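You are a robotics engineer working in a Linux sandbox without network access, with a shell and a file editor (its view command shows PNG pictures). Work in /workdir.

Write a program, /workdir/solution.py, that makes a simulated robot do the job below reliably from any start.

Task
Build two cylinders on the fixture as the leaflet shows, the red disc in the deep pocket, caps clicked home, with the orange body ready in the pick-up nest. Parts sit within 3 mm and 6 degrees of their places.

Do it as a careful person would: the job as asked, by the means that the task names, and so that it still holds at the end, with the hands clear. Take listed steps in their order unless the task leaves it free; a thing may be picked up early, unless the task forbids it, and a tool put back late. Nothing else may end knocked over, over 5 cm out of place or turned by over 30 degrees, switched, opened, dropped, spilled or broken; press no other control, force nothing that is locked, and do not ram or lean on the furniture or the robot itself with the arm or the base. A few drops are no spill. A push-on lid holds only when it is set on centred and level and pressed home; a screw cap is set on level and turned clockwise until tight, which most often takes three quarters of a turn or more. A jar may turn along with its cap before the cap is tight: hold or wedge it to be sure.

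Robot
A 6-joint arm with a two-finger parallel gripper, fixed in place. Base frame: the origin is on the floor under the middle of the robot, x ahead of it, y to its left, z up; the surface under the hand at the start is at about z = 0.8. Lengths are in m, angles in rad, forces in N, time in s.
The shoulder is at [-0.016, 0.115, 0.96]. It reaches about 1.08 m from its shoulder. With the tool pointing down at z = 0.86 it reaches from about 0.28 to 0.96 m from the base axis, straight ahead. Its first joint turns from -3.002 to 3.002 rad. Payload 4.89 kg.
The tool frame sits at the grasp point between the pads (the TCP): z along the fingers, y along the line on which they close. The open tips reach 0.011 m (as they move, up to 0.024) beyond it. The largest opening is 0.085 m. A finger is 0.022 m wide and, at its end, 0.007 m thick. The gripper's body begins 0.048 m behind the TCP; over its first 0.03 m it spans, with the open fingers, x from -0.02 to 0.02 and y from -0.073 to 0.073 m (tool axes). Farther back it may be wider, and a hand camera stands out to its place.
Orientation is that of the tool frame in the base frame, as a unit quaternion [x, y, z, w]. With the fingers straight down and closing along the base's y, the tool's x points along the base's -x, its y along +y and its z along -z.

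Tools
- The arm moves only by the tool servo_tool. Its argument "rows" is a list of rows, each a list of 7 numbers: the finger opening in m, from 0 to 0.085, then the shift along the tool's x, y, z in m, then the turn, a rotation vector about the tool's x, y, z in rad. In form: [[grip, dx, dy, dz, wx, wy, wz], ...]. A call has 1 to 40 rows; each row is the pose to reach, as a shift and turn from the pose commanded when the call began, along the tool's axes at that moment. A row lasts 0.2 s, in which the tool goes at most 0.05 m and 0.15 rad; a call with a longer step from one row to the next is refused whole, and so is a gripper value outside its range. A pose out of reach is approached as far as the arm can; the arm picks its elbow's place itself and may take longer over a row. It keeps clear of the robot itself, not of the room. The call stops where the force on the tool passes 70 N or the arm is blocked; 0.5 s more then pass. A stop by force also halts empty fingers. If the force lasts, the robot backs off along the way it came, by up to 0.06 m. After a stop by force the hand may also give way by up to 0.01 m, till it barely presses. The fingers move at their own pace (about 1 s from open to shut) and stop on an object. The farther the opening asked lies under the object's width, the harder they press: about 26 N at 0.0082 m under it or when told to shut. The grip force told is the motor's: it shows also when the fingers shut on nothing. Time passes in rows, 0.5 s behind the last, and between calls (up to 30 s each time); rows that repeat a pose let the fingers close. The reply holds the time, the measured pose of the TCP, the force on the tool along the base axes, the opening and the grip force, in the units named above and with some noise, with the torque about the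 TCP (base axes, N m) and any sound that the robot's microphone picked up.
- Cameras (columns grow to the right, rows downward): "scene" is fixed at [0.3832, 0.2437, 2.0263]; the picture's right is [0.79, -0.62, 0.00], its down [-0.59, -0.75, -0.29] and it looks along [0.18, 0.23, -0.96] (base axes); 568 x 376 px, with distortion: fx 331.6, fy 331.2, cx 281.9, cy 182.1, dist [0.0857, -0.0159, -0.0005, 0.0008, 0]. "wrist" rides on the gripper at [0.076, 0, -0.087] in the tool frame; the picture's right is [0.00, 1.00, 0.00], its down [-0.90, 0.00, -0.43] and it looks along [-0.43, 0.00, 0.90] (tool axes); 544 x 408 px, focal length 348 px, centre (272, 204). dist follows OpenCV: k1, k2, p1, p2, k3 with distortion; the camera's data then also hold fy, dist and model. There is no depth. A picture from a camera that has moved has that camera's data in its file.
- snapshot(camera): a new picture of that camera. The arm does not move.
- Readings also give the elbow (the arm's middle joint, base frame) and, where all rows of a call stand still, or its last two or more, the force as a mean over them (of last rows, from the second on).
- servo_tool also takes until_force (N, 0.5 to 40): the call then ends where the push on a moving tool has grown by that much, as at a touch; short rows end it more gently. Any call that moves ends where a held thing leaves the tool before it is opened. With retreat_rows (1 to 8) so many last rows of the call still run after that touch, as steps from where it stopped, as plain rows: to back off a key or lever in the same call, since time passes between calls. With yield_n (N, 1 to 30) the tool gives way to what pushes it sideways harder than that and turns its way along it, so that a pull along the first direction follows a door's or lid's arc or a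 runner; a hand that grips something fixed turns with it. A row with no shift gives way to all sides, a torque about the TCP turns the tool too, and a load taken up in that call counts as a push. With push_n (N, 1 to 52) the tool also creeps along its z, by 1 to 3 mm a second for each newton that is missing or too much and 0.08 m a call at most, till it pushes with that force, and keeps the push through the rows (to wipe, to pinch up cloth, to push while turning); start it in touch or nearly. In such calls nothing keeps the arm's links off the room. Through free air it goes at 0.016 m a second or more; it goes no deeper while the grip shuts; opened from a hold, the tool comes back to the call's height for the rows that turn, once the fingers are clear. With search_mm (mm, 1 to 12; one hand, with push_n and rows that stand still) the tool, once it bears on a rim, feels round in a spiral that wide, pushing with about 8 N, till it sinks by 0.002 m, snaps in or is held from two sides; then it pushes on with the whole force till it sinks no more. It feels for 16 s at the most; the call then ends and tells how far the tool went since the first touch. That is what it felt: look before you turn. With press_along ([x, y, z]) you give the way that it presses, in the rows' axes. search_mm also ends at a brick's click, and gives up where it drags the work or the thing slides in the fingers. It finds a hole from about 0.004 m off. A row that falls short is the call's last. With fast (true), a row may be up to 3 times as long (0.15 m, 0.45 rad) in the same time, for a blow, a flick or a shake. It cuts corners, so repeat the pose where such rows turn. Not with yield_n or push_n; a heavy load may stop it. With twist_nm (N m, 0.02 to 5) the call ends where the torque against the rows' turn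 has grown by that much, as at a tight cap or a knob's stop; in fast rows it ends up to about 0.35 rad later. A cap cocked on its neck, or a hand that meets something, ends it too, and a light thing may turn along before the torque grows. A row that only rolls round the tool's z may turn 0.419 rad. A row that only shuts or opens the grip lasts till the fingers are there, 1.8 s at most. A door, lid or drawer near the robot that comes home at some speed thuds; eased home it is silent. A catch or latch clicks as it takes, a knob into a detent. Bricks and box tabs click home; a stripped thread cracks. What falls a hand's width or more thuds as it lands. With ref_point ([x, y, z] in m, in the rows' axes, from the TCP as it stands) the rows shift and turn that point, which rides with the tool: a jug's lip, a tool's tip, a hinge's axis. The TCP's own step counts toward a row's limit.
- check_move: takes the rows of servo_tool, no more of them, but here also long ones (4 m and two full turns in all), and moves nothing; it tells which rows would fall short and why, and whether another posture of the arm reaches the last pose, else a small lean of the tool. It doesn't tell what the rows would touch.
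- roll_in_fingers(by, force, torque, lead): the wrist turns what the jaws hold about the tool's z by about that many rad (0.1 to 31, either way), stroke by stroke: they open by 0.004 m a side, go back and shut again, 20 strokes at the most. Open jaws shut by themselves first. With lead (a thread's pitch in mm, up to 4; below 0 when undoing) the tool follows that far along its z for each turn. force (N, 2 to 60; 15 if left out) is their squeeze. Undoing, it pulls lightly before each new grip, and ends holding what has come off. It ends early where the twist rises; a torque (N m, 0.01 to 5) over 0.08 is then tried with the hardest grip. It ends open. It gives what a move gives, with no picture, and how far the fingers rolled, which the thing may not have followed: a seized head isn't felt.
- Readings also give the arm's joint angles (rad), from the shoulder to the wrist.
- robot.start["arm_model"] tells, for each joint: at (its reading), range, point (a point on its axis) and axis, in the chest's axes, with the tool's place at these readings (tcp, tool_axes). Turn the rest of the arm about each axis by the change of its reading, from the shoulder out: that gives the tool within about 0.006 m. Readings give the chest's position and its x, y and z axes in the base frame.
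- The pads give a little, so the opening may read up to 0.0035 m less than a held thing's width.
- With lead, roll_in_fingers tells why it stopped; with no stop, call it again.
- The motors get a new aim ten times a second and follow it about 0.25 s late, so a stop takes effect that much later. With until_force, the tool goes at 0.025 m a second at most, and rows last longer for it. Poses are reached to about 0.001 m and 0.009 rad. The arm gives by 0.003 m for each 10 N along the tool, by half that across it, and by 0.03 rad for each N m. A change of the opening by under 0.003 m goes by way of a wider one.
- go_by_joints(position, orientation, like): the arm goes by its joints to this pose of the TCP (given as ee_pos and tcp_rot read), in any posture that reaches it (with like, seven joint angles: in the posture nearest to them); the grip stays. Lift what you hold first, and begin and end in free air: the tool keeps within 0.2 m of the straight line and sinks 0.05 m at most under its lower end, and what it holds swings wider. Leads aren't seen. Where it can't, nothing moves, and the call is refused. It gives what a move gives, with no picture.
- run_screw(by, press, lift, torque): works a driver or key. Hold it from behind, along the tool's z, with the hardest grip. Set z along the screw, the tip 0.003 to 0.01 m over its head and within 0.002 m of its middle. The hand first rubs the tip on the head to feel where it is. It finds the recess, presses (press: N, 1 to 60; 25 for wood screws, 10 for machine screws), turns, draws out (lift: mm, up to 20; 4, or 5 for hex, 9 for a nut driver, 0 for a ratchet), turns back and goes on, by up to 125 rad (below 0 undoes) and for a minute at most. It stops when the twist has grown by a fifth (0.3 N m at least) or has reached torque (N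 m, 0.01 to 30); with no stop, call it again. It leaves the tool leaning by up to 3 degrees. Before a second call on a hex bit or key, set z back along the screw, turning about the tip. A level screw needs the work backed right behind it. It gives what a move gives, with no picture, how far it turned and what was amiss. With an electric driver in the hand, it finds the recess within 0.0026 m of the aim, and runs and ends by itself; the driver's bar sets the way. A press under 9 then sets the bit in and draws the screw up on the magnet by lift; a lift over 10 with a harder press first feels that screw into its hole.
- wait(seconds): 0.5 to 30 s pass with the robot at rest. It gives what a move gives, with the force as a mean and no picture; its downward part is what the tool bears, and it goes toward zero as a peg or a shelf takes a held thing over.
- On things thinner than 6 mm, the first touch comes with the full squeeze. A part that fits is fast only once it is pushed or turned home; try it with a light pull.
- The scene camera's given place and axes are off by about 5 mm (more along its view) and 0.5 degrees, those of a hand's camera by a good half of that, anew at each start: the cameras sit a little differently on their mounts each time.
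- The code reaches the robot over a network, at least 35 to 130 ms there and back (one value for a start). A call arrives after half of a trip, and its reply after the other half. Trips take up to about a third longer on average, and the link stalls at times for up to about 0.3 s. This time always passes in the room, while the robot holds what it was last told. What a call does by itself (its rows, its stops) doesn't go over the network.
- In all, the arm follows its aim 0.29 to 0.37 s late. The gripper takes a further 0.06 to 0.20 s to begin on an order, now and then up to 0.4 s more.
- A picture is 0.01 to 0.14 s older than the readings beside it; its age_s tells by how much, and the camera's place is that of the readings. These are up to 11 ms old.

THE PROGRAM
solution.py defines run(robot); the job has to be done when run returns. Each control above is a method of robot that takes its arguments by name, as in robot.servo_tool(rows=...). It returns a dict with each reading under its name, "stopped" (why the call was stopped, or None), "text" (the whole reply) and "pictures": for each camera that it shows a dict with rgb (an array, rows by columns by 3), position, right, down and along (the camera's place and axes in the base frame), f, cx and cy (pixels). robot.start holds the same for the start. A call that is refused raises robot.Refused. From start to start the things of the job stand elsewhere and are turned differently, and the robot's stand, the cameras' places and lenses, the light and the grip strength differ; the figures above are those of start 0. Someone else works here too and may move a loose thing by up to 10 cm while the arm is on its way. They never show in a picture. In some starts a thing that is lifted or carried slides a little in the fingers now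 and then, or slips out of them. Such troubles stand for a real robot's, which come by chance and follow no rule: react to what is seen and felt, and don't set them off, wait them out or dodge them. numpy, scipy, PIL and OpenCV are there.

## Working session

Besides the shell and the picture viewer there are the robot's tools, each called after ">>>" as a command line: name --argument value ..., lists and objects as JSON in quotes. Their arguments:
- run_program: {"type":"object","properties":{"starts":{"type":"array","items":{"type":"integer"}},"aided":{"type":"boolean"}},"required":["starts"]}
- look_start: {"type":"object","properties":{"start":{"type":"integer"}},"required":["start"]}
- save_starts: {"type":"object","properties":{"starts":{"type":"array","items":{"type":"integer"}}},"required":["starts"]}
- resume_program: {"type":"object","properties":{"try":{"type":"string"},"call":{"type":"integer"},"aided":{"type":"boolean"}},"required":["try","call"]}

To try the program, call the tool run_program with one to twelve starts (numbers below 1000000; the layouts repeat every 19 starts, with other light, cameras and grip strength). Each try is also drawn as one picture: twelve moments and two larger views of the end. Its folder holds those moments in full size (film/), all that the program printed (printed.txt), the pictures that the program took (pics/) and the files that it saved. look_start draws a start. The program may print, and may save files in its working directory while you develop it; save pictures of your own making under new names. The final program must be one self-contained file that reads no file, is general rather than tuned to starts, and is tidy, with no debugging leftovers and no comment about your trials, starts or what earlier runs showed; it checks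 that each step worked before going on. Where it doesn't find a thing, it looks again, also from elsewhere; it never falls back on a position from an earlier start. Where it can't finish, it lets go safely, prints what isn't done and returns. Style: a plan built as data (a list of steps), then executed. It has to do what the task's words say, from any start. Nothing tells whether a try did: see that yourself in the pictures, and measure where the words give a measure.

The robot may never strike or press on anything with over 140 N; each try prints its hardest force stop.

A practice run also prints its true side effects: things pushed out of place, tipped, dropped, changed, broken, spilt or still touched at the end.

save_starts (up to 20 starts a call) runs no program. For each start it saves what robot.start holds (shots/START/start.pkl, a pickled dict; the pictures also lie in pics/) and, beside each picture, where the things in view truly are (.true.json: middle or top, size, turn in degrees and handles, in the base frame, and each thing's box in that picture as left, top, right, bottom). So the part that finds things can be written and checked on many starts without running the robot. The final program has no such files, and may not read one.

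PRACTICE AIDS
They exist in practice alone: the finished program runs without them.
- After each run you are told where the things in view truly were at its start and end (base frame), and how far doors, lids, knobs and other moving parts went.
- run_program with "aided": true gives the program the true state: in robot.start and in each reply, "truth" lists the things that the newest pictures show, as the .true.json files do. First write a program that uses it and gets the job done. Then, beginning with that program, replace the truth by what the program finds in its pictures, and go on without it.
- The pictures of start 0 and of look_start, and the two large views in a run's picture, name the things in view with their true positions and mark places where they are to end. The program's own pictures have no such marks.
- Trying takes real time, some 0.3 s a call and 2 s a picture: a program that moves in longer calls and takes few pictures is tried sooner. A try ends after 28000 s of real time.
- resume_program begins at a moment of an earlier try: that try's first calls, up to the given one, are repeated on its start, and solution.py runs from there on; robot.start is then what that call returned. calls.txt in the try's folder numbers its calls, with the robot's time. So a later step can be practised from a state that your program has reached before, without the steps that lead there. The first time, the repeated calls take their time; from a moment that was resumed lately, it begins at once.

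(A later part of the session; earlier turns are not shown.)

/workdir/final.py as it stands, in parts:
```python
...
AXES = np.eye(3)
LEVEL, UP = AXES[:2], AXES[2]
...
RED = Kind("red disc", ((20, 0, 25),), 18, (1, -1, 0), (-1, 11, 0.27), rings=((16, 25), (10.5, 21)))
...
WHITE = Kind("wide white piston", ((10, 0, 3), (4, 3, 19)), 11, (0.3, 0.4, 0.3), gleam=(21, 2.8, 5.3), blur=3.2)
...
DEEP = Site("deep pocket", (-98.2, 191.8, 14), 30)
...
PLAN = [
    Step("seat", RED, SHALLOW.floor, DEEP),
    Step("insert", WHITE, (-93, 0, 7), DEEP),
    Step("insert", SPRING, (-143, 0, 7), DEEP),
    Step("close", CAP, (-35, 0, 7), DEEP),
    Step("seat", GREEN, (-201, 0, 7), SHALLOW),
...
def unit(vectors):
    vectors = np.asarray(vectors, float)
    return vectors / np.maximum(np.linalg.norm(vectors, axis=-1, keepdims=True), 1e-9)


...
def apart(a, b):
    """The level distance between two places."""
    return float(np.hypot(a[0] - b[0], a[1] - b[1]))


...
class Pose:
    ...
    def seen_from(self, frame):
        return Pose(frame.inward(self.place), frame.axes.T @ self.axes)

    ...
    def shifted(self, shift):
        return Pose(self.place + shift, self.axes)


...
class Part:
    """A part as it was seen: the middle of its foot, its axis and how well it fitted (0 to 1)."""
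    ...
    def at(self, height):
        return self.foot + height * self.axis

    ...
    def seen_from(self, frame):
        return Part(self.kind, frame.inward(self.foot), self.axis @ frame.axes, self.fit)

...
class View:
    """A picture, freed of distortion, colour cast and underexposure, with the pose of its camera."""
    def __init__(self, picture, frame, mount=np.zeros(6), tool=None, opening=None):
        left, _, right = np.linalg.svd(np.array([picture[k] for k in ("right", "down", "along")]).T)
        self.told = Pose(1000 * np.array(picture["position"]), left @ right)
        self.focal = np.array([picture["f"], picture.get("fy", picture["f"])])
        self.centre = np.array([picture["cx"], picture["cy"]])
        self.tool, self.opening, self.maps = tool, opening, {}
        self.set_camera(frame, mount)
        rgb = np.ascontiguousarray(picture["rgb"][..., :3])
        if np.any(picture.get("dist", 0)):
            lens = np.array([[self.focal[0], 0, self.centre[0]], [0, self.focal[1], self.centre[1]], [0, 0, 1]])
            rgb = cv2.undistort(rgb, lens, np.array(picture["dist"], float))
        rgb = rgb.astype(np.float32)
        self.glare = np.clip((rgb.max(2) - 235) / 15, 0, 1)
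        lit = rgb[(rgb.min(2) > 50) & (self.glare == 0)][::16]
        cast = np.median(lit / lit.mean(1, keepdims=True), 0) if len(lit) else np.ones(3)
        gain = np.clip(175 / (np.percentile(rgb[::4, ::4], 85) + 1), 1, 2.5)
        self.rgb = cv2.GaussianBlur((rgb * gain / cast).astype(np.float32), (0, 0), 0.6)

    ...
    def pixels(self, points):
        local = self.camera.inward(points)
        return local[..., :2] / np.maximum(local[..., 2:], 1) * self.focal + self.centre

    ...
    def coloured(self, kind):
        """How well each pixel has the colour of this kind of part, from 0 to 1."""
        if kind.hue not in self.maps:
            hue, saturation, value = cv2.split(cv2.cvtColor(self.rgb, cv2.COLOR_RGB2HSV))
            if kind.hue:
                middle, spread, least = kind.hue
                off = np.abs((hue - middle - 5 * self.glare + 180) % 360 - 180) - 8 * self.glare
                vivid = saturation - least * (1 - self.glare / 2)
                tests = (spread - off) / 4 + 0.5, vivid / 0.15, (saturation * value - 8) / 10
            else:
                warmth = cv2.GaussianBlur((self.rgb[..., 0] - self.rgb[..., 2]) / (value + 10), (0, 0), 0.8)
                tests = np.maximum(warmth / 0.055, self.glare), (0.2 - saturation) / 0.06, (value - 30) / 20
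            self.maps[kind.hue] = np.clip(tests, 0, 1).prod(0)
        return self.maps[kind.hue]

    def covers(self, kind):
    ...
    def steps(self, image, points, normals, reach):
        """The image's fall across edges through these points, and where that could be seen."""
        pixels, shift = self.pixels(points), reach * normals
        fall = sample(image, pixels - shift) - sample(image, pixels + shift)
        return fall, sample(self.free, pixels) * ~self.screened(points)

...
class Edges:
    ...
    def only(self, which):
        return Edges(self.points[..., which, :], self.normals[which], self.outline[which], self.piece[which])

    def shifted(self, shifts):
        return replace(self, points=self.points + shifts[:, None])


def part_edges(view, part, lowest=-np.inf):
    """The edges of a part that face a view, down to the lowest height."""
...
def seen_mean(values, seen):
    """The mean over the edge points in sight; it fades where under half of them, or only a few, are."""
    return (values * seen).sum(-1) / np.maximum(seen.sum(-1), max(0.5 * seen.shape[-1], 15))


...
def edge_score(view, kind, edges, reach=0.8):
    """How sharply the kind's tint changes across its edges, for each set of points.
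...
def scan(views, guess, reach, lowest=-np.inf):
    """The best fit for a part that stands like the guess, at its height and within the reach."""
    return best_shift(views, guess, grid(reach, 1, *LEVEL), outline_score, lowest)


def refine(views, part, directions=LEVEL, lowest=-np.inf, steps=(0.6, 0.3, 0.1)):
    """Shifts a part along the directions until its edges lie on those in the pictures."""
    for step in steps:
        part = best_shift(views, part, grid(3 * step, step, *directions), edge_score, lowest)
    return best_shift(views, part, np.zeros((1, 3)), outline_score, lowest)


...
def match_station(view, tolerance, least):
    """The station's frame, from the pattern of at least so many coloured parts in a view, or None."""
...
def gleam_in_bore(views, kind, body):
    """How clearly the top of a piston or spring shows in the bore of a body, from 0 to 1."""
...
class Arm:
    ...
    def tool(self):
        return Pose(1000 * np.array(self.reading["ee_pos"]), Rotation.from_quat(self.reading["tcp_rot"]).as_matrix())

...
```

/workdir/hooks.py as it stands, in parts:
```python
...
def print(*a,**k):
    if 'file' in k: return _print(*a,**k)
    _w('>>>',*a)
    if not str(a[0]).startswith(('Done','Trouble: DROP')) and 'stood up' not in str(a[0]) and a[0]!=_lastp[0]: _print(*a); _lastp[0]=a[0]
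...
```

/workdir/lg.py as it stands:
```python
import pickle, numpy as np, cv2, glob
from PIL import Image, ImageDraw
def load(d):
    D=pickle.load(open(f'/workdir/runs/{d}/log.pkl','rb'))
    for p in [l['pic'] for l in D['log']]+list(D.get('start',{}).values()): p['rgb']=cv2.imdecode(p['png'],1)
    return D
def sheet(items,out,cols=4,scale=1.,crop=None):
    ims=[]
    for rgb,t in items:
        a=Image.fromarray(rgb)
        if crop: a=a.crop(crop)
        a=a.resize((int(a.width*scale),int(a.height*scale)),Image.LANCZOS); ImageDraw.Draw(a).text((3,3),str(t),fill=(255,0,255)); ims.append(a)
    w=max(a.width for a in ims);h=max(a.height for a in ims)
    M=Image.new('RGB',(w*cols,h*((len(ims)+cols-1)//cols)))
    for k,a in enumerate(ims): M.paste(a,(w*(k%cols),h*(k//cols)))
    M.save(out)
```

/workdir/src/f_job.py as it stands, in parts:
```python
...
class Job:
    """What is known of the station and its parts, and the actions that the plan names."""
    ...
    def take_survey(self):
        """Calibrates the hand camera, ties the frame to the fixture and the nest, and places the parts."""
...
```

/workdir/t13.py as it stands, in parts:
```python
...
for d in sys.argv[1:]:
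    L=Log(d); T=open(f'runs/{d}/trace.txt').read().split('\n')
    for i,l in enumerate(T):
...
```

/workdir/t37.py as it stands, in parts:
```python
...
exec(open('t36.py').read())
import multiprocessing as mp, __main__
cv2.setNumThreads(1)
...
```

View /workdir/o.png

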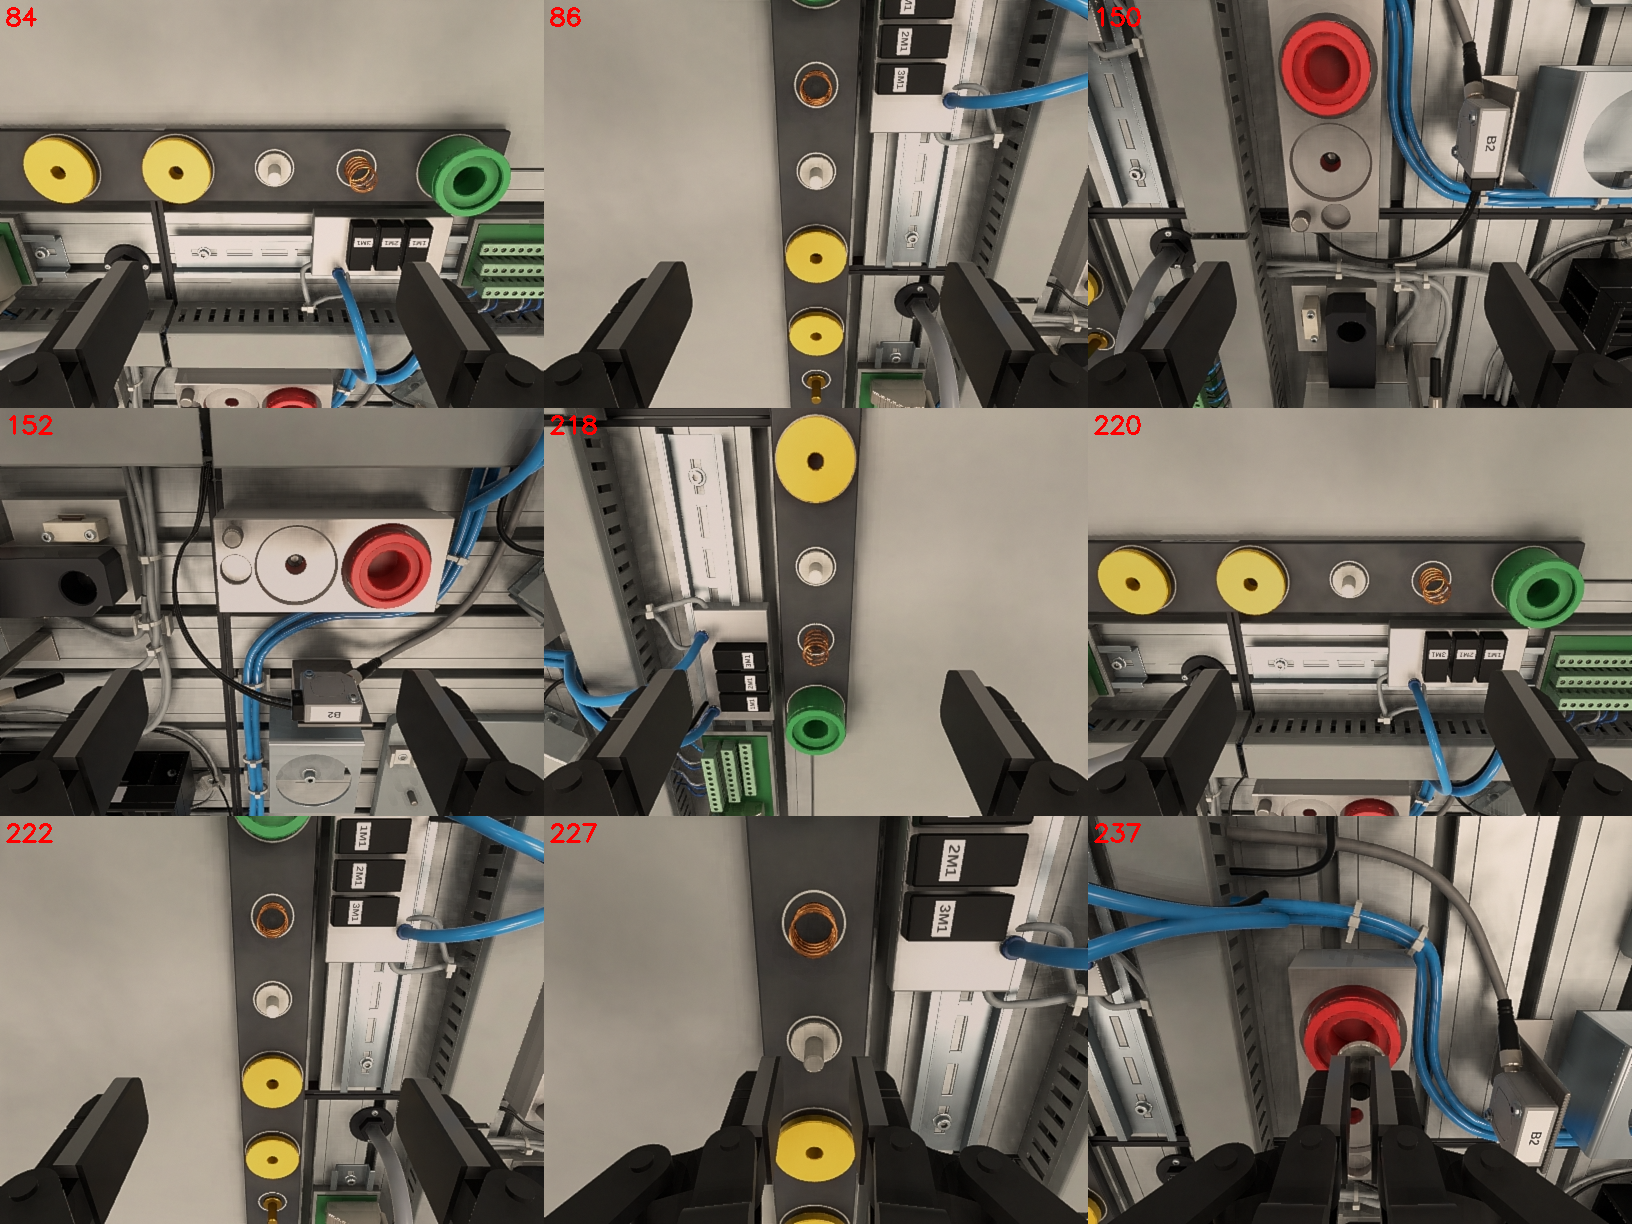

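```bash
cd /workdir; cat > rp.py <<'EOF'
from dv import *
import json,os
class Pics:
    """offline replay of a clean run's pictures"""
    def __init__(s,d):
        s.d=f'/workdir/runs/{d}/pics'; s.ns=sorted(int(f[:3]) for f in os.listdir(s.d) if f.endswith('wrist.png'))
        c=f'/workdir/tmp/fr_{d}.pkl'
        if os.path.exists(c): a,b,s.mount,s.white=pickle.load(open(c,'rb')); s.frame=Pose(a,b); return
        s.frame=Pose(800*UP,AXES); s.mount=np.zeros(6)
        job=Job.__new__(Job); job.surveyed={}; me=s
        class A:
            frame=None; mount=np.zeros(6)
            def look_from(a,pose): return me.view(next(it),a.frame,a.mount)
        job.arm=A(); job.arm.frame=match_station(s.view(s.ns[2]),15,3); it=iter(s.ns[3:]); job.take_survey()
        s.frame,s.mount=job.arm.frame,job.arm.mount; s.white=job.surveyed[PLAN[1]].foot
        pickle.dump((s.frame.place,s.frame.axes,s.mount,s.white),open(c,'wb'))
    def view(s,n,frame=None,mount=None,opening=85):
        p=json.load(open(f'{s.d}/{n:03d}_wrist.json')); p['rgb']=cv2.imread(f'{s.d}/{n:03d}_wrist.png')[...,::-1].copy()
        C=np.array([p[k] for k in ('right','down','along')]).T; u,_,vt=np.linalg.svd(C); C=u@vt
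        a=np.arcsin(0.4329); M=np.array([[0,1,0],[-np.cos(a),0,-np.sin(a)],[-np.sin(a),0,np.cos(a)]]).T
        R=C@M.T; tool=Pose(1000*np.array(p['position'])-R@(76,0,-87),R)
        v=View(p,frame or s.frame,s.mount if mount is None else mount,tool,opening); v.raw=p['rgb']; v.n=n
        return v
    __getitem__=view
EOF
cat > t46.py <<'EOF'
from rp import *
P=Pics('025_start1010'); print(P.white)
ims=[]
for ns in ((84,86),(218,220,222)):
    vs=[P[n] for n in ns]; g=Part(WHITE,P.white)
    p=refine(vs,scan(vs,g,8),AXES); print(p.foot,p.fit)
    for v in vs:
        E=part_edges(v,p).shifted(np.zeros((1,3))); o=E.only(E.outline)
        print(v.n,'colour',seen_mean(*v.steps(v.coloured(WHITE),o.points,o.normals,WHITE.blur)),'edge',edge_score(v,WHITE,E,1.3))
        c=v.pixels(p.middle).astype(int); sl=np.s_[c[1]-35:c[1]+35,c[0]-35:c[0]+35]
        a=cv2.resize(v.raw[sl],None,fx=4,fy=4,interpolation=0); b=cv2.resize(v.rgb[sl].clip(0,255).astype(np.uint8),None,fx=4,fy=4,interpolation=0); m=cv2.resize((v.coloured(WHITE)[sl]*255).astype(np.uint8),None,fx=4,fy=4,interpolation=0)
        ims.append(np.vstack([a,b,np.dstack([m]*3)]))
        q=v.pixels(p.at(3)+(7,0,0)).astype(int); r=v.pixels(p.at(0)+(0,17,0)).astype(int); print('   piston',v.raw[q[1],q[0]],v.rgb[q[1],q[0]],'rail',v.raw[r[1],r[0]],v.rgb[r[1],r[0]])
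cv2.imwrite('o.png',np.hstack(ims)[...,::-1])
EOF
timeout 500 python t46.py
```

```text
[-85.   1.   7.]
[-84.    1.4   7.3] 0.3844000644111186
84 colour [-0.03] edge [0.64]
   piston [225 208 190] [209.73 206.61 207.48] rail [91 84 77] [84.69 83.59 83.89]
86 colour [0.22] edge [0.7]
   piston [222 208 197] [206.54 205.96 213.84] rail [81 75 68] [75.34 74.77 74.31]
[-84.3   1.3   7.4] 0.41313586848574296
218 colour [0.17] edge [0.69]
   piston [209 193 172] [195.89 192.43 188.74] rail [81 76 68] [75.87 75.36 74.57]
220 colour [-0.02] edge [0.66]
   piston [210 194 178] [201.37 198.44 200.11] rail [82 77 70] [79.42 78.72 78.55]
222 colour [0.24] edge [0.74]
   piston [218 205 192] [204.04 203.91 210.  ] rail [78 74 66] [73.36 73.51 72.62]
```

View /workdir/o.png

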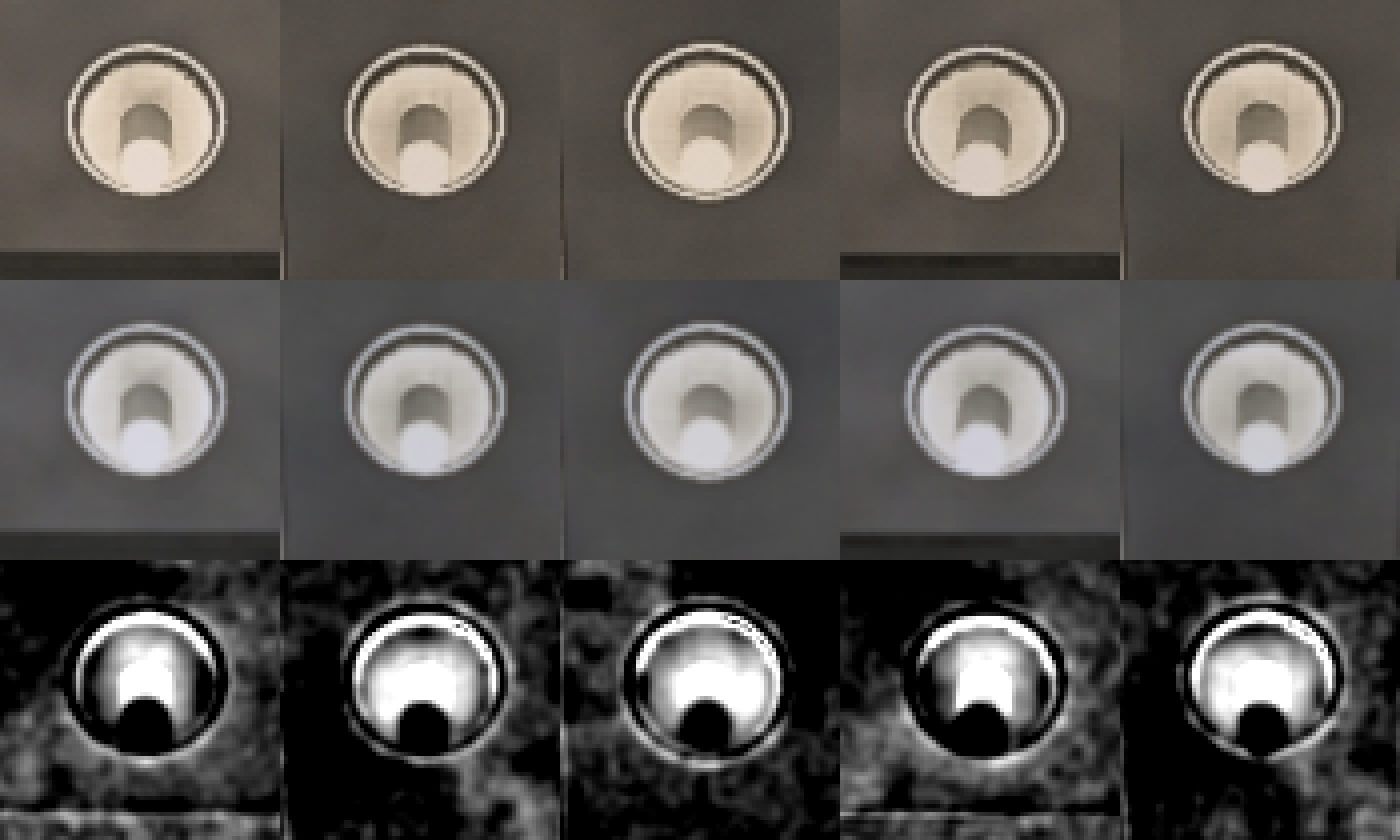

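```bash
cd /workdir; cat > t47.py <<'EOF'
from rp import *
P=Pics('025_start1010')
vs=[P[251],P[254]]; b=refine(vs,Part(RED,np.array(DEEP.floor,float)),LEVEL,30); print('gleam',gleam_in_bore(vs,WHITE,b),b.fit)
for d in sorted(glob.glob('runs/025_*')):
    fs=sorted(glob.glob(d+'/pics/*wrist.png'))[3:21]
    a=np.concatenate([cv2.GaussianBlur(cv2.imread(f)[:260,:,::-1].astype(np.float32),(0,0),1)[::3,::3].reshape(-1,3) for f in fs]); g=a.mean(1); r=a/np.maximum(g,1)[:,None]
    c=np.median(r[g>50],0); ok=np.ptp(r/c,axis=1)<.2
    print(d[-4:],' '.join('%5.1f'%(100*np.median((r[:,0]-r[:,2])[ok&(g>=lo)&(g<lo+15)])) if (ok&(g>=lo)&(g<lo+15)).sum()>30 else '  -  ' for lo in range(30,255,15)),'| p85 %d p99.9 %d'%tuple(np.percentile(g,(85,99.9))))
print('    ',' '.join('%5d'%lo for lo in range(30,255,15)))
EOF
timeout 500 python t47.py
```

```text
gleam 0.7653898596763611 0.9546793699264526
1000  -2.3  -1.9  -1.5  -1.5  -1.1  -1.0  -1.2  -1.1  -0.9  -0.6  -0.1   0.0  -0.0  -0.1  -0.2 | p85 217 p99.9 254
1001   7.2   6.6   6.5   6.0   6.3   7.1   7.9   7.9   7.7   5.4   5.5   5.4   5.7   6.7   0.9 | p85 146 p99.9 243
1002   4.3   4.3   3.8   4.1   4.0   4.0   4.2   4.6   4.7   4.8   4.7   4.4   3.9   3.7   0.2 | p85 175 p99.9 254
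1003 -11.7 -10.4  -9.7  -9.5  -9.3  -8.5  -7.1  -6.6  -6.6  -8.4  -8.5  -8.3  -7.6  -6.5  -4.7 | p85 151 p99.9 244
1004   3.7   3.6   3.4   3.5   3.4   3.6   4.4   5.0   4.9   4.6   3.6   3.8   3.6   3.4   0.0 | p85 160 p99.9 254
1005   3.2   3.0   3.1   3.0   3.8   4.7   4.8   4.6   3.5   3.6   3.9   4.4   3.9   1.7  -0.1 | p85 132 p99.9 237
1006 -10.9  -9.9  -9.2  -9.0  -8.7  -8.0  -7.0  -6.6  -6.4  -6.6  -6.3  -5.6  -4.4  -4.1  -3.0 | p85 151 p99.9 248
1007   1.2   1.2   1.4   1.4   1.4   1.1   1.2   1.5   2.1   3.0   3.1   3.1   2.7   2.0   1.1 | p85 196 p99.9 254
1008  -3.5  -2.9  -2.6  -2.5  -2.4  -2.4  -2.3  -1.3  -0.5  -0.4  -0.4  -0.6  -1.5  -1.2  -0.0 | p85 182 p99.9 254
1009 -11.9 -11.0  -9.9  -9.5  -9.1  -9.2  -8.9  -8.4  -8.0  -6.9  -6.6  -6.5  -6.5  -6.5  -1.2 | p85 207 p99.9 254
1010  18.6  17.2  16.1  15.9  15.3  14.9  15.1  15.4  15.6  15.5  15.0  12.4  10.6  10.5   -   | p85 175 p99.9 230
1011  -2.8  -2.4  -2.0  -2.0  -2.1  -1.5  -0.3   0.1   0.0  -1.4  -1.4  -1.3  -0.8  -0.4   0.0 | p85 153 p99.9 254
        30    45    60    75    90   105   120   135   150   165   180   195   210   225   240
```

```bash
cd /workdir; cat > t48.py <<'EOF'
# collect white-piston cases: (name, [view inputs], place, truth centre or None)
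from rp import *
C=[]
def pack(v,p): return dict(p=p,frame=v.frame,tool=v.tool,op=v.opening)
for d in sorted(glob.glob('runs/*/log.pkl')):
    d=d.split('/')[1]
    if int(d[:3])<14: continue
    L=Log(d); T=open(f'runs/{d}/trace.txt').read().split('\n'); home=False
    for i,l in enumerate(T):
        ex='examine -> <wide w' in l; lo='locate -> <wide w' in l and 'refine' in T[i-1] and not home
        if not(ex or lo): continue
        home|=lo; n=int(l.split()[0]); foot=np.array(eval(l[l.index('['):l.index(']')+1])); fit=float(l.split('fit ')[1].split('>')[0])
        ax=l.split(' ax ')[1]; ax=np.array(eval(ax[:ax.index(']')+1])) if ax.startswith('[') else UP
        ns=[m for m in L.by if m<=n][-(3 if ex else 2):]; part=Part(WHITE,foot,unit(ax),fit)
        tr=[(np.linalg.norm(c-part.middle),t.get('tilt')) for m in ns for k,c,t in L[m].truth if k is WHITE]
        C.append(dict(name=f'{d}:{n}',kind='home' if lo else 'exam',part=(foot,part.axis,fit),dist=min(tr)[0] if tr else 999,frame=(L.frame.place,L.frame.axes),mount=L.mount,v=[L.by[m] for m in ns]))
for d in sorted(glob.glob('runs/025_*')):
    d=d.split('/')[1]; P=Pics(d); vs=[]
    for n in P.ns[21:40]:
        v=P[n]; t=v.tool.seen_from(P.frame)
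        if apart(t.place,P.white)<3 and abs(t.place[2]-125)<3 and len(vs)<2:
            p=json.load(open(f'{P.d}/{n:03d}_wrist.json')); p['png']=cv2.imencode('.png',v.raw)[1]; vs.append(dict(pic=p,tool=(v.tool.place,v.tool.axes),width=85))
    if len(vs)==2: C.append(dict(name=d,kind='home',part=(P.white,UP,0),dist=0,frame=(P.frame.place,P.frame.axes),mount=P.mount,v=vs))
pickle.dump(C,open('white.pkl','wb'))
import collections; print(collections.Counter((c['kind'],c['dist']<8) for c in C))
EOF
timeout 570 python t48.py
```

```text
Counter({('exam', np.False_): 174, ('exam', np.True_): 96, ('home', np.True_): 53})
```

```bash
cd /workdir; cat > t49.py <<'EOF'
from dv import *
import dv
C=pickle.load(open('white.pkl','rb'))
def views(c):
    out=[]
    for l in c['v']:
        p=dict(l['pic']); p['rgb']=cv2.imdecode(p['png'],1); out.append(View(p,Pose(*c['frame']),c['mount'],Pose(*l['tool']),l['width']))
    return out
def scores(vs,p):
    r=[]
    for v in vs:
        E=part_edges(v,p).shifted(np.zeros((1,3))); o=E.only(E.outline)
        r.append((seen_mean(*v.steps(v.coloured(WHITE),o.points,o.normals,WHITE.blur))[0],edge_score(v,WHITE,E,1.3)[0]))
    return np.mean(r,0)
if __name__=='__main__':
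    R={}
    for c in C:
        vs=views(c); p=Part(WHITE,c['part'][0],c['part'][1])
        if c['kind']=='home': p=refine(vs,scan(vs,p,4),AXES)
        k=c['kind']+('+' if c['dist']<4 else '?' if c['dist']<25 else '-'); R.setdefault(k,[]).append((*scores(vs,p),c['name']))
    pickle.dump(R,open(f'tmp/w_{sys.argv[1]}.pkl','wb'))
    for k,r in R.items():
        a=np.array([x[:2] for x in r]); q=(0,5,25,50,75,95,100)
        print(k,len(a),'colour',np.percentile(a[:,0],q),'edge',np.percentile(a[:,1],q),'mean',np.percentile(a.mean(1),q))
    print(sorted(R['home+'])[:5]); print(sorted(R['exam+'])[:5]); print(sorted(R['exam-'],key=lambda x:-x[0]-x[1])[:5])
EOF
timeout 570 python t49.py old | sed 's/np.float[0-9]*(\(-\?[0-9]\.[0-9][0-9]\)[0-9]*)/\1/g'
```

```text
home+ 53 colour [0.09 0.63 0.7  0.78 0.86 0.95 0.98] edge [0.64 0.68 0.72 0.74 0.78 0.79 0.8 ] mean [0.38 0.67 0.72 0.78 0.8  0.84 0.86]
exam- 166 colour [-0.22 -0.16  0.02  0.12  0.25  0.43  0.54] edge [0.   0.06 0.17 0.22 0.32 0.48 0.52] mean [-0.02  0.02  0.11  0.17  0.27  0.37  0.45]
exam+ 95 colour [0.27 0.33 0.72 0.82 0.87 0.92 1.  ] edge [0.31 0.45 0.53 0.59 0.72 0.76 0.8 ] mean [0.4  0.44 0.62 0.7  0.76 0.82 0.89]
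exam? 9 colour [0.17 0.29 0.66 0.83 0.85 0.85 0.86] edge [0.14 0.17 0.21 0.21 0.21 0.27 0.29] mean [0.16 0.23 0.47 0.52 0.53 0.53 0.53]
[(0.09, 0.67, '025_start1010'), (0.62, 0.78, '023_start116:82'), (0.62, 0.68, '016_start12:66'), (0.62, 0.75, '019_start37:71'), (0.62, 0.76, '016_start14:73')]
[(0.26, 0.54, '016_start18:327'), (0.27, 0.54, '016_start18:630'), (0.28, 0.65, '019_start32:297'), (0.31, 0.52, '016_start18:426'), (0.31, 0.53, '016_start18:229')]
[(0.37, 0.51, '016_start17:637'), (0.26, 0.52, '016_start14:156'), (0.29, 0.48, '016_start16:313'), (0.26, 0.50, '016_start18:379'), (0.25, 0.51, '016_start14:761')]
```

```bash
cd /workdir; cat > t50.py <<'EOF'
from t49 import *
def variant(v,A,B,top):
    hue,sat,value=cv2.split(cv2.cvtColor(v.rgb,cv2.COLOR_RGB2HSV))
    warmth=cv2.GaussianBlur((v.rgb[...,0]-v.rgb[...,2])/(value+10),(0,0),0.8)
    if A:
        levels=np.percentile(value[::3,::3],(30,50,70,85,92,96,99)); w=warmth[::3,::3]; val=value[::3,::3]; grey=sat[::3,::3]<.12
        usual=[np.median(w[grey&(np.abs(val-l)<12)]) if (grey&(np.abs(val-l)<12)).sum()>A else 0 for l in levels]
        usual=np.array(usual); 
        if A==301: usual=np.minimum(usual,0)
        warmth=warmth-np.interp(value,levels,usual).astype(np.float32)
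    glare=v.glare
    if B:
        W=np.percentile(top[::2,::2],99.8); glare=np.maximum(glare,np.clip((top-(W-B))/15,0,1))
    return np.clip((np.maximum(warmth/0.055,glare),(0.2-sat)/0.06,(value-30)/20),0,1).prod(0).astype(np.float32)
def cast(im,k,sh):
    x=(im.astype(np.float32)/255)*np.array([1+k,1,1-k],np.float32)*1.1
    y=np.where(x<sh,x,sh+(0.95-sh)*np.tanh((x-sh)/(0.95-sh))); return (y*255).clip(0,255).astype(np.uint8)
V=[(0,0),(300,0),(301,0),(0,20),(0,30),(301,20),(301,30),(300,20)]; R={}
for c in C:
    p=Part(WHITE,c['part'][0],c['part'][1]); k=c['kind']+('+' if c['dist']<4 else '?' if c['dist']<25 else '-')
    if k=='exam?' or (k=='exam-' and c['part'][2]<.2): continue
    for syn in (0,1):
        vs=[];tops=[]
        for l in c['v']:
            q=dict(l['pic']); q['rgb']=cv2.imdecode(q['png'],1)
            if syn:
                m=np.median(q['rgb'][::4,::4].reshape(-1,3),0); q['rgb']=cast(q['rgb'],.085-(m[0]-m[2])/m.mean()/2,.6)
            vs.append(View(q,Pose(*c['frame']),c['mount'],Pose(*l['tool']),l['width'])); tops.append(q['rgb'].max(2).astype(np.float32))
        if c['kind']=='home' and not syn: p=refine(vs,scan(vs,p,4),AXES)
        for ab in V:
            for v,t in zip(vs,tops): v.maps[()]=variant(v,*ab,t)
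            R.setdefault((k if '1010' not in c['name'] else 'x1010',syn,ab),[]).append(scores(vs,p).mean())
for key in sorted(R): print(key,len(R[key]),np.percentile(R[key],(0,5,25,50,75,95,100)))
EOF
timeout 570 python t50.py
```

```text
('exam+', 0, (0, 0)) 95 [0.4  0.44 0.62 0.7  0.76 0.82 0.89]
('exam+', 0, (0, 20)) 95 [0.4  0.44 0.63 0.7  0.76 0.82 0.89]
('exam+', 0, (0, 30)) 95 [0.4  0.44 0.64 0.72 0.78 0.83 0.89]
('exam+', 0, (300, 0)) 95 [0.48 0.5  0.61 0.69 0.74 0.81 0.88]
('exam+', 0, (300, 20)) 95 [0.48 0.5  0.62 0.7  0.75 0.81 0.87]
('exam+', 0, (301, 0)) 95 [0.4  0.44 0.61 0.7  0.75 0.81 0.88]
('exam+', 0, (301, 20)) 95 [0.4  0.44 0.62 0.7  0.75 0.81 0.88]
('exam+', 0, (301, 30)) 95 [0.4  0.44 0.63 0.71 0.76 0.81 0.88]
('exam+', 1, (0, 0)) 95 [0.09 0.13 0.33 0.46 0.58 0.65 0.84]
('exam+', 1, (0, 20)) 95 [0.36 0.39 0.52 0.57 0.62 0.68 0.85]
('exam+', 1, (0, 30)) 95 [0.36 0.38 0.57 0.61 0.67 0.72 0.85]
('exam+', 1, (300, 0)) 95 [0.19 0.25 0.46 0.53 0.61 0.72 0.77]
('exam+', 1, (300, 20)) 95 [0.44 0.49 0.57 0.61 0.66 0.73 0.83]
('exam+', 1, (301, 0)) 95 [0.09 0.13 0.38 0.51 0.61 0.69 0.81]
('exam+', 1, (301, 20)) 95 [0.37 0.39 0.54 0.58 0.63 0.7  0.83]
('exam+', 1, (301, 30)) 95 [0.36 0.39 0.57 0.63 0.67 0.72 0.85]
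('exam-', 0, (0, 0)) 103 [-0.02  0.    0.09  0.24  0.33  0.38  0.45]
('exam-', 0, (0, 20)) 103 [-0.05  0.    0.09  0.24  0.33  0.38  0.44]
('exam-', 0, (0, 30)) 103 [-0.06  0.    0.09  0.24  0.34  0.39  0.45]
('exam-', 0, (300, 0)) 103 [-0.07 -0.    0.09  0.23  0.33  0.38  0.41]
('exam-', 0, (300, 20)) 103 [-0.1  -0.01  0.09  0.23  0.33  0.38  0.41]
('exam-', 0, (301, 0)) 103 [-0.08 -0.01  0.08  0.24  0.33  0.39  0.43]
('exam-', 0, (301, 20)) 103 [-0.11 -0.02  0.08  0.24  0.33  0.39  0.43]
('exam-', 0, (301, 30)) 103 [-0.11 -0.03  0.09  0.24  0.34  0.39  0.43]
('exam-', 1, (0, 0)) 103 [-0.    0.04  0.09  0.18  0.23  0.31  0.38]
('exam-', 1, (0, 20)) 103 [-0.04  0.    0.09  0.22  0.32  0.37  0.43]
('exam-', 1, (0, 30)) 103 [-0.05 -0.03  0.09  0.22  0.31  0.37  0.43]
('exam-', 1, (300, 0)) 103 [0.   0.04 0.09 0.19 0.26 0.34 0.39]
('exam-', 1, (300, 20)) 103 [-0.06  0.    0.1   0.23  0.34  0.39  0.46]
('exam-', 1, (301, 0)) 103 [0.   0.04 0.09 0.19 0.26 0.33 0.39]
('exam-', 1, (301, 20)) 103 [-0.06  0.    0.09  0.23  0.33  0.39  0.45]
('exam-', 1, (301, 30)) 103 [-0.07 -0.03  0.09  0.23  0.33  0.39  0.45]
('home+', 0, (0, 0)) 52 [0.66 0.68 0.72 0.78 0.8  0.84 0.86]
('home+', 0, (0, 20)) 52 [0.66 0.69 0.72 0.77 0.8  0.84 0.86]
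('home+', 0, (0, 30)) 52 [0.69 0.7  0.72 0.78 0.8  0.85 0.86]
('home+', 0, (300, 0)) 52 [0.52 0.61 0.7  0.74 0.76 0.78 0.8 ]
('home+', 0, (300, 20)) 52 [0.52 0.63 0.7  0.74 0.76 0.78 0.8 ]
('home+', 0, (301, 0)) 52 [0.64 0.65 0.71 0.73 0.75 0.77 0.8 ]
('home+', 0, (301, 20)) 52 [0.65 0.66 0.71 0.73 0.75 0.77 0.8 ]
('home+', 0, (301, 30)) 52 [0.65 0.66 0.72 0.74 0.76 0.78 0.8 ]
('home+', 1, (0, 0)) 52 [-0.1   0.07  0.3   0.39  0.48  0.71  0.82]
('home+', 1, (0, 20)) 52 [0.4  0.48 0.54 0.59 0.62 0.72 0.83]
('home+', 1, (0, 30)) 52 [0.39 0.52 0.62 0.67 0.71 0.75 0.83]
('home+', 1, (300, 0)) 52 [0.19 0.3  0.46 0.59 0.67 0.76 0.78]
('home+', 1, (300, 20)) 52 [0.54 0.59 0.63 0.66 0.71 0.76 0.78]
('home+', 1, (301, 0)) 52 [-0.02  0.15  0.42  0.57  0.65  0.75  0.78]
('home+', 1, (301, 20)) 52 [0.4  0.51 0.6  0.62 0.69 0.74 0.78]
('home+', 1, (301, 30)) 52 [0.39 0.52 0.64 0.68 0.71 0.75 0.78]
('x1010', 0, (0, 0)) 1 [0.38 0.38 0.38 0.38 0.38 0.38 0.38]
('x1010', 0, (0, 20)) 1 [0.57 0.57 0.57 0.57 0.57 0.57 0.57]
('x1010', 0, (0, 30)) 1 [0.6 0.6 0.6 0.6 0.6 0.6 0.6]
('x1010', 0, (300, 0)) 1 [0.64 0.64 0.64 0.64 0.64 0.64 0.64]
('x1010', 0, (300, 20)) 1 [0.69 0.69 0.69 0.69 0.69 0.69 0.69]
('x1010', 0, (301, 0)) 1 [0.62 0.62 0.62 0.62 0.62 0.62 0.62]
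('x1010', 0, (301, 20)) 1 [0.67 0.67 0.67 0.67 0.67 0.67 0.67]
('x1010', 0, (301, 30)) 1 [0.62 0.62 0.62 0.62 0.62 0.62 0.62]
('x1010', 1, (0, 0)) 1 [0.2 0.2 0.2 0.2 0.2 0.2 0.2]
('x1010', 1, (0, 20)) 1 [0.53 0.53 0.53 0.53 0.53 0.53 0.53]
('x1010', 1, (0, 30)) 1 [0.55 0.55 0.55 0.55 0.55 0.55 0.55]
('x1010', 1, (300, 0)) 1 [0.46 0.46 0.46 0.46 0.46 0.46 0.46]
('x1010', 1, (300, 20)) 1 [0.6 0.6 0.6 0.6 0.6 0.6 0.6]
('x1010', 1, (301, 0)) 1 [0.39 0.39 0.39 0.39 0.39 0.39 0.39]
('x1010', 1, (301, 20)) 1 [0.54 0.54 0.54 0.54 0.54 0.54 0.54]
('x1010', 1, (301, 30)) 1 [0.55 0.55 0.55 0.55 0.55 0.55 0.55]
```

```bash
cd /workdir; python - <<'EOF'
s=open('t50.py').read()
a=s.index('def variant'); b=s.index('def cast')
s=s[:a]+'''def variant(v,A,B,D,top):
    hue,sat,value=cv2.split(cv2.cvtColor(v.rgb,cv2.COLOR_RGB2HSV))
    warmth=cv2.GaussianBlur((v.rgb[...,0]-v.rgb[...,2])/(value+10),(0,0),0.8)
    grey=sat[::3,::3]<.12; w=warmth[::3,::3][grey]; val=value[::3,::3][grey]
    if A==1:
        levels=np.percentile(val,(50,70,85,92,96,99)); usual=[0]+[np.median(w[np.abs(val-l)<12]) if (np.abs(val-l)<12).sum()>300 else 0 for l in levels[1:]]
    elif A==2:
        o=np.argsort(val); ch=np.array_split(o,20)[10:]; levels=[np.median(val[c]) for c in ch]; usual=[0]+[np.median(w[c]) for c in ch[1:]]
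    elif A==3:
        o=np.argsort(val); ch=np.array_split(o,12); levels=[np.median(val[c]) for c in ch]; usual=[np.median(w[c]) for c in ch]
    elif A==4:
        o=np.argsort(val); ch=np.array_split(o,24); levels=[np.median(val[c]) for c in ch]; usual=[np.median(w[c]) for c in ch]
    warmth=warmth-np.interp(value,levels,usual).astype(np.float32)
    W=np.percentile(top[::2,::2],99.8); glare=np.maximum(v.glare,np.clip((top-(W-B))/15,0,1))
    return np.clip((np.maximum((warmth-D)/(0.055-D),glare),(0.2-sat)/0.06,(value-30)/20),0,1).prod(0).astype(np.float32)
'''+s[b:]
s=s.replace("V=[(0,0),(300,0),(301,0),(0,20),(0,30),(301,20),(301,30),(300,20)]","V=[(1,22,0),(1,22,.01),(2,22,0),(2,22,.01),(3,22,0),(3,22,.012),(4,22,.012),(4,22,.02)]")
open('t50.py','w').write(s)
EOF
timeout 570 python t50.py
```

```text
('exam+', 0, (1, 22, 0)) 95 [0.4  0.44 0.62 0.7  0.76 0.82 0.89]
('exam+', 0, (1, 22, 0.01)) 95 [0.43 0.48 0.64 0.71 0.78 0.85 0.89]
('exam+', 0, (2, 22, 0)) 95 [0.4  0.44 0.63 0.7  0.75 0.82 0.89]
('exam+', 0, (2, 22, 0.01)) 95 [0.43 0.48 0.64 0.71 0.76 0.83 0.89]
('exam+', 0, (3, 22, 0)) 95 [0.5  0.53 0.61 0.69 0.75 0.81 0.87]
('exam+', 0, (3, 22, 0.012)) 95 [0.53 0.57 0.64 0.71 0.77 0.83 0.89]
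('exam+', 0, (4, 22, 0.012)) 95 [0.51 0.57 0.64 0.71 0.77 0.83 0.88]
('exam+', 0, (4, 22, 0.02)) 95 [0.53 0.58 0.64 0.71 0.76 0.84 0.89]
('exam+', 1, (1, 22, 0)) 95 [0.37 0.39 0.55 0.61 0.64 0.75 0.85]
('exam+', 1, (1, 22, 0.01)) 95 [0.39 0.42 0.58 0.64 0.68 0.78 0.87]
('exam+', 1, (2, 22, 0)) 95 [0.37 0.39 0.56 0.61 0.65 0.74 0.86]
('exam+', 1, (2, 22, 0.01)) 95 [0.39 0.42 0.59 0.64 0.68 0.79 0.87]
('exam+', 1, (3, 22, 0)) 95 [0.48 0.51 0.58 0.63 0.68 0.74 0.83]
('exam+', 1, (3, 22, 0.012)) 95 [0.5  0.55 0.62 0.65 0.7  0.79 0.85]
('exam+', 1, (4, 22, 0.012)) 95 [0.5  0.55 0.62 0.65 0.71 0.79 0.86]
('exam+', 1, (4, 22, 0.02)) 95 [0.5  0.56 0.62 0.65 0.7  0.8  0.86]
('exam-', 0, (1, 22, 0)) 103 [-0.05  0.    0.09  0.23  0.33  0.39  0.41]
('exam-', 0, (1, 22, 0.01)) 103 [-0.02  0.01  0.1   0.23  0.34  0.39  0.42]
('exam-', 0, (2, 22, 0)) 103 [-0.05  0.    0.09  0.23  0.33  0.38  0.4 ]
('exam-', 0, (2, 22, 0.01)) 103 [-0.02  0.01  0.1   0.23  0.34  0.39  0.41]
('exam-', 0, (3, 22, 0)) 103 [-0.12 -0.03  0.09  0.23  0.33  0.38  0.41]
('exam-', 0, (3, 22, 0.012)) 103 [-0.08 -0.    0.09  0.23  0.34  0.39  0.42]
('exam-', 0, (4, 22, 0.012)) 103 [-0.09 -0.01  0.09  0.23  0.34  0.39  0.42]
('exam-', 0, (4, 22, 0.02)) 103 [-0.05  0.    0.1   0.23  0.34  0.39  0.42]
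('exam-', 1, (1, 22, 0)) 103 [-0.05  0.    0.09  0.22  0.33  0.39  0.45]
('exam-', 1, (1, 22, 0.01)) 103 [-0.04  0.    0.1   0.22  0.33  0.39  0.46]
('exam-', 1, (2, 22, 0)) 103 [-0.05  0.    0.09  0.22  0.32  0.39  0.43]
('exam-', 1, (2, 22, 0.01)) 103 [-0.04  0.    0.1   0.22  0.33  0.39  0.44]
('exam-', 1, (3, 22, 0)) 103 [-0.07  0.    0.1   0.22  0.34  0.39  0.44]
('exam-', 1, (3, 22, 0.012)) 103 [-0.05  0.    0.1   0.22  0.34  0.39  0.45]
('exam-', 1, (4, 22, 0.012)) 103 [-0.05  0.    0.09  0.22  0.34  0.39  0.46]
('exam-', 1, (4, 22, 0.02)) 103 [-0.04  0.    0.09  0.22  0.34  0.39  0.47]
('home+', 0, (1, 22, 0)) 52 [0.62 0.69 0.73 0.77 0.8  0.85 0.86]
('home+', 0, (1, 22, 0.01)) 52 [0.62 0.7  0.77 0.81 0.85 0.87 0.88]
('home+', 0, (2, 22, 0)) 52 [0.57 0.66 0.75 0.78 0.8  0.85 0.85]
('home+', 0, (2, 22, 0.01)) 52 [0.57 0.67 0.78 0.82 0.85 0.87 0.89]
('home+', 0, (3, 22, 0)) 52 [0.61 0.64 0.7  0.74 0.75 0.78 0.8 ]
('home+', 0, (3, 22, 0.012)) 52 [0.64 0.67 0.75 0.79 0.82 0.84 0.87]
('home+', 0, (4, 22, 0.012)) 52 [0.53 0.65 0.77 0.8  0.82 0.84 0.86]
('home+', 0, (4, 22, 0.02)) 52 [0.53 0.65 0.79 0.82 0.85 0.87 0.89]
('home+', 1, (1, 22, 0)) 52 [0.4  0.52 0.61 0.67 0.73 0.8  0.83]
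('home+', 1, (1, 22, 0.01)) 52 [0.41 0.57 0.64 0.7  0.76 0.82 0.87]
('home+', 1, (2, 22, 0)) 52 [0.4  0.52 0.63 0.68 0.73 0.81 0.83]
('home+', 1, (2, 22, 0.01)) 52 [0.41 0.57 0.66 0.7  0.76 0.83 0.87]
('home+', 1, (3, 22, 0)) 52 [0.55 0.59 0.65 0.69 0.71 0.74 0.78]
('home+', 1, (3, 22, 0.012)) 52 [0.56 0.62 0.67 0.73 0.76 0.8  0.84]
('home+', 1, (4, 22, 0.012)) 52 [0.61 0.63 0.68 0.73 0.77 0.82 0.85]
('home+', 1, (4, 22, 0.02)) 52 [0.6  0.64 0.68 0.74 0.8  0.85 0.88]
('x1010', 0, (1, 22, 0)) 1 [0.66 0.66 0.66 0.66 0.66 0.66 0.66]
('x1010', 0, (1, 22, 0.01)) 1 [0.69 0.69 0.69 0.69 0.69 0.69 0.69]
('x1010', 0, (2, 22, 0)) 1 [0.67 0.67 0.67 0.67 0.67 0.67 0.67]
('x1010', 0, (2, 22, 0.01)) 1 [0.7 0.7 0.7 0.7 0.7 0.7 0.7]
('x1010', 0, (3, 22, 0)) 1 [0.68 0.68 0.68 0.68 0.68 0.68 0.68]
('x1010', 0, (3, 22, 0.012)) 1 [0.72 0.72 0.72 0.72 0.72 0.72 0.72]
('x1010', 0, (4, 22, 0.012)) 1 [0.71 0.71 0.71 0.71 0.71 0.71 0.71]
('x1010', 0, (4, 22, 0.02)) 1 [0.73 0.73 0.73 0.73 0.73 0.73 0.73]
('x1010', 1, (1, 22, 0)) 1 [0.55 0.55 0.55 0.55 0.55 0.55 0.55]
('x1010', 1, (1, 22, 0.01)) 1 [0.57 0.57 0.57 0.57 0.57 0.57 0.57]
('x1010', 1, (2, 22, 0)) 1 [0.55 0.55 0.55 0.55 0.55 0.55 0.55]
('x1010', 1, (2, 22, 0.01)) 1 [0.57 0.57 0.57 0.57 0.57 0.57 0.57]
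('x1010', 1, (3, 22, 0)) 1 [0.61 0.61 0.61 0.61 0.61 0.61 0.61]
('x1010', 1, (3, 22, 0.012)) 1 [0.65 0.65 0.65 0.65 0.65 0.65 0.65]
('x1010', 1, (4, 22, 0.012)) 1 [0.65 0.65 0.65 0.65 0.65 0.65 0.65]
('x1010', 1, (4, 22, 0.02)) 1 [0.67 0.67 0.67 0.67 0.67 0.67 0.67]
```

```bash
cd /workdir; python - <<'EOF'
def sub(f,a,b):
    f='src/'+f+'.py'; s=open(f).read(); assert s.count(a)==1,(f,a,s.count(a)); open(f,'w').write(s.replace(a,b))
sub('b_see','''        self.glare = np.clip((rgb.max(2) - 235) / 15, 0, 1)
''','''        peak = rgb.max(2)
        self.glare = np.clip((peak - 235) / 15, 0, 1)
        self.highlights = np.clip((peak - np.percentile(peak[::2, ::2], 99.8) + 22) / 15, 0, 1)
''')
sub('b_see','''                warmth = cv2.GaussianBlur((self.rgb[..., 0] - self.rgb[..., 2]) / (value + 10), (0, 0), 0.8)
                tests = np.maximum(warmth / 0.055, self.glare), (0.2 - saturation) / 0.06, (value - 30) / 20
            self.maps[kind.hue] = np.clip(tests, 0, 1).prod(0)
        return self.maps[kind.hue]
''','''                creamy = (self.warmth(saturation, value) - 0.012) / 0.043
                tests = np.maximum(creamy, self.highlights), (0.2 - saturation) / 0.06, (value - 30) / 20
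            self.maps[kind.hue] = np.clip(tests, 0, 1).prod(0).astype(np.float32)
        return self.maps[kind.hue]

    def warmth(self, saturation, value):
        """How much redder each pixel is than the grey things of the same brightness."""
        warmth = cv2.GaussianBlur((self.rgb[..., 0] - self.rgb[..., 2]) / (value + 10), (0, 0), 0.8)
        greys = np.stack([value, warmth], -1)[saturation <= max(0.12, np.percentile(saturation, 5))][::9]
        bands = np.array_split(greys[np.argsort(greys[:, 0])], 12)
        return warmth - np.interp(value, *np.transpose([np.median(band, 0) for band in bands]))
''')
EOF
timeout 570 python t49.py new | sed 's/np.float[0-9]*(\(-\?[0-9]\.[0-9][0-9]\)[0-9]*)/\1/g'; cat t33.py
```

```text
home+ 53 colour [0.57 0.64 0.77 0.84 0.89 0.93 0.94] edge [0.64 0.68 0.72 0.74 0.78 0.79 0.8 ] mean [0.64 0.67 0.75 0.79 0.81 0.84 0.86]
exam- 166 colour [-0.33 -0.15  0.01  0.12  0.25  0.45  0.55] edge [0.   0.06 0.17 0.22 0.32 0.48 0.52] mean [-0.08  0.    0.11  0.17  0.27  0.38  0.42]
exam+ 95 colour [0.54 0.62 0.74 0.83 0.87 0.95 1.  ] edge [0.31 0.45 0.53 0.59 0.72 0.76 0.8 ] mean [0.53 0.57 0.64 0.71 0.77 0.83 0.89]
exam? 9 colour [0.19 0.31 0.68 0.82 0.84 0.88 0.9 ] edge [0.14 0.17 0.21 0.21 0.21 0.27 0.29] mean [0.17 0.24 0.49 0.52 0.52 0.54 0.55]
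[(0.56, 0.70, '025_start1009'), (0.57, 0.70, '016_start16:65'), (0.60, 0.68, '016_start12:66'), (0.66, 0.71, '021_start105:66'), (0.69, 0.70, '014_start1:68')]
[(0.54, 0.53, '016_start18:229'), (0.55, 0.54, '016_start18:630'), (0.55, 0.54, '016_start18:327'), (0.59, 0.52, '016_start18:426'), (0.61, 0.54, '016_start18:531')]
[(0.32, 0.52, '016_start14:156'), (0.29, 0.50, '016_start18:379'), (0.28, 0.51, '016_start14:761'), (0.27, 0.51, '016_start17:637'), (0.34, 0.44, '016_start18:351')]
exec(open('dv.py').read())
from multiprocessing import Pool
import os,re
cv2.setNumThreads(1)
def job(run):
    L=Log(run); tr=open(f'runs/{run}/trace.txt').read(); out=[]
    # gleam for both kinds at every check, and empty bores
    for n,b,f,g in re.findall(r'^(\d+)\s+refine <(red di|green ) \[(.*?)\].*\n\d+\s+gleam_in_bore -> ([\d.]+)',tr,re.M):
        n=int(n); kind=RED if b[0]=='r' else GREEN; body=Part(kind,np.array(eval(f))); vs=L.before(n,2)
        out.append(f"{b[0]} {g}: "+'/'.join(f"{gleam_in_bore(vs,k,body):.2f}" for k in (WHITE if kind is RED else BRASS,SPRING)))
    em=[]
    for n,b,f in re.findall(r'^(\d+)\s+refine <(red di|green ) \[(.*?)\].*\n\d+ >>> Done: (?:red|green)',tr,re.M):
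        n=int(n); kind=RED if b[0]=='r' else GREEN; body=Part(kind,np.array(eval(f))); vs=L.before(n,2)
        em.append('/'.join(f"{gleam_in_bore(vs,k,body):.2f}" for k in (WHITE if kind is RED else BRASS,SPRING)))
    fits=[]
    for n,k,f,fit in re.findall(r'^(\d+)\s+refine <(.{6}) \[(.*?)\] ax  fit ([\d.]+)>\n\d+\s+locate',tr,re.M):
        kind=[x for x in KN.values() if x.name[:6]==k][0]; old=Part(kind,np.array(eval(f))); vs=L.before(int(n),2)
        if kind is RED or 'examine' in vs[0].tag: continue
        p=refine(vs,scan(vs,replace(old,foot=np.append(old.foot[:2]+(2.3,-1.4),7)),8),AXES)
        fits.append(f"{k[0]}{p.fit-float(fit):+.2f},{apart(p.foot,old.foot):.1f}")
    return run[4:]+' '+' '.join(out)+' empty '+' '.join(em)+'\n    '+' '.join(fits)
with Pool(2) as P: print('\n'.join(P.map(job,[r for r in sorted(os.listdir('runs')) if r[:3] in sys.argv[1:]],1)))
```

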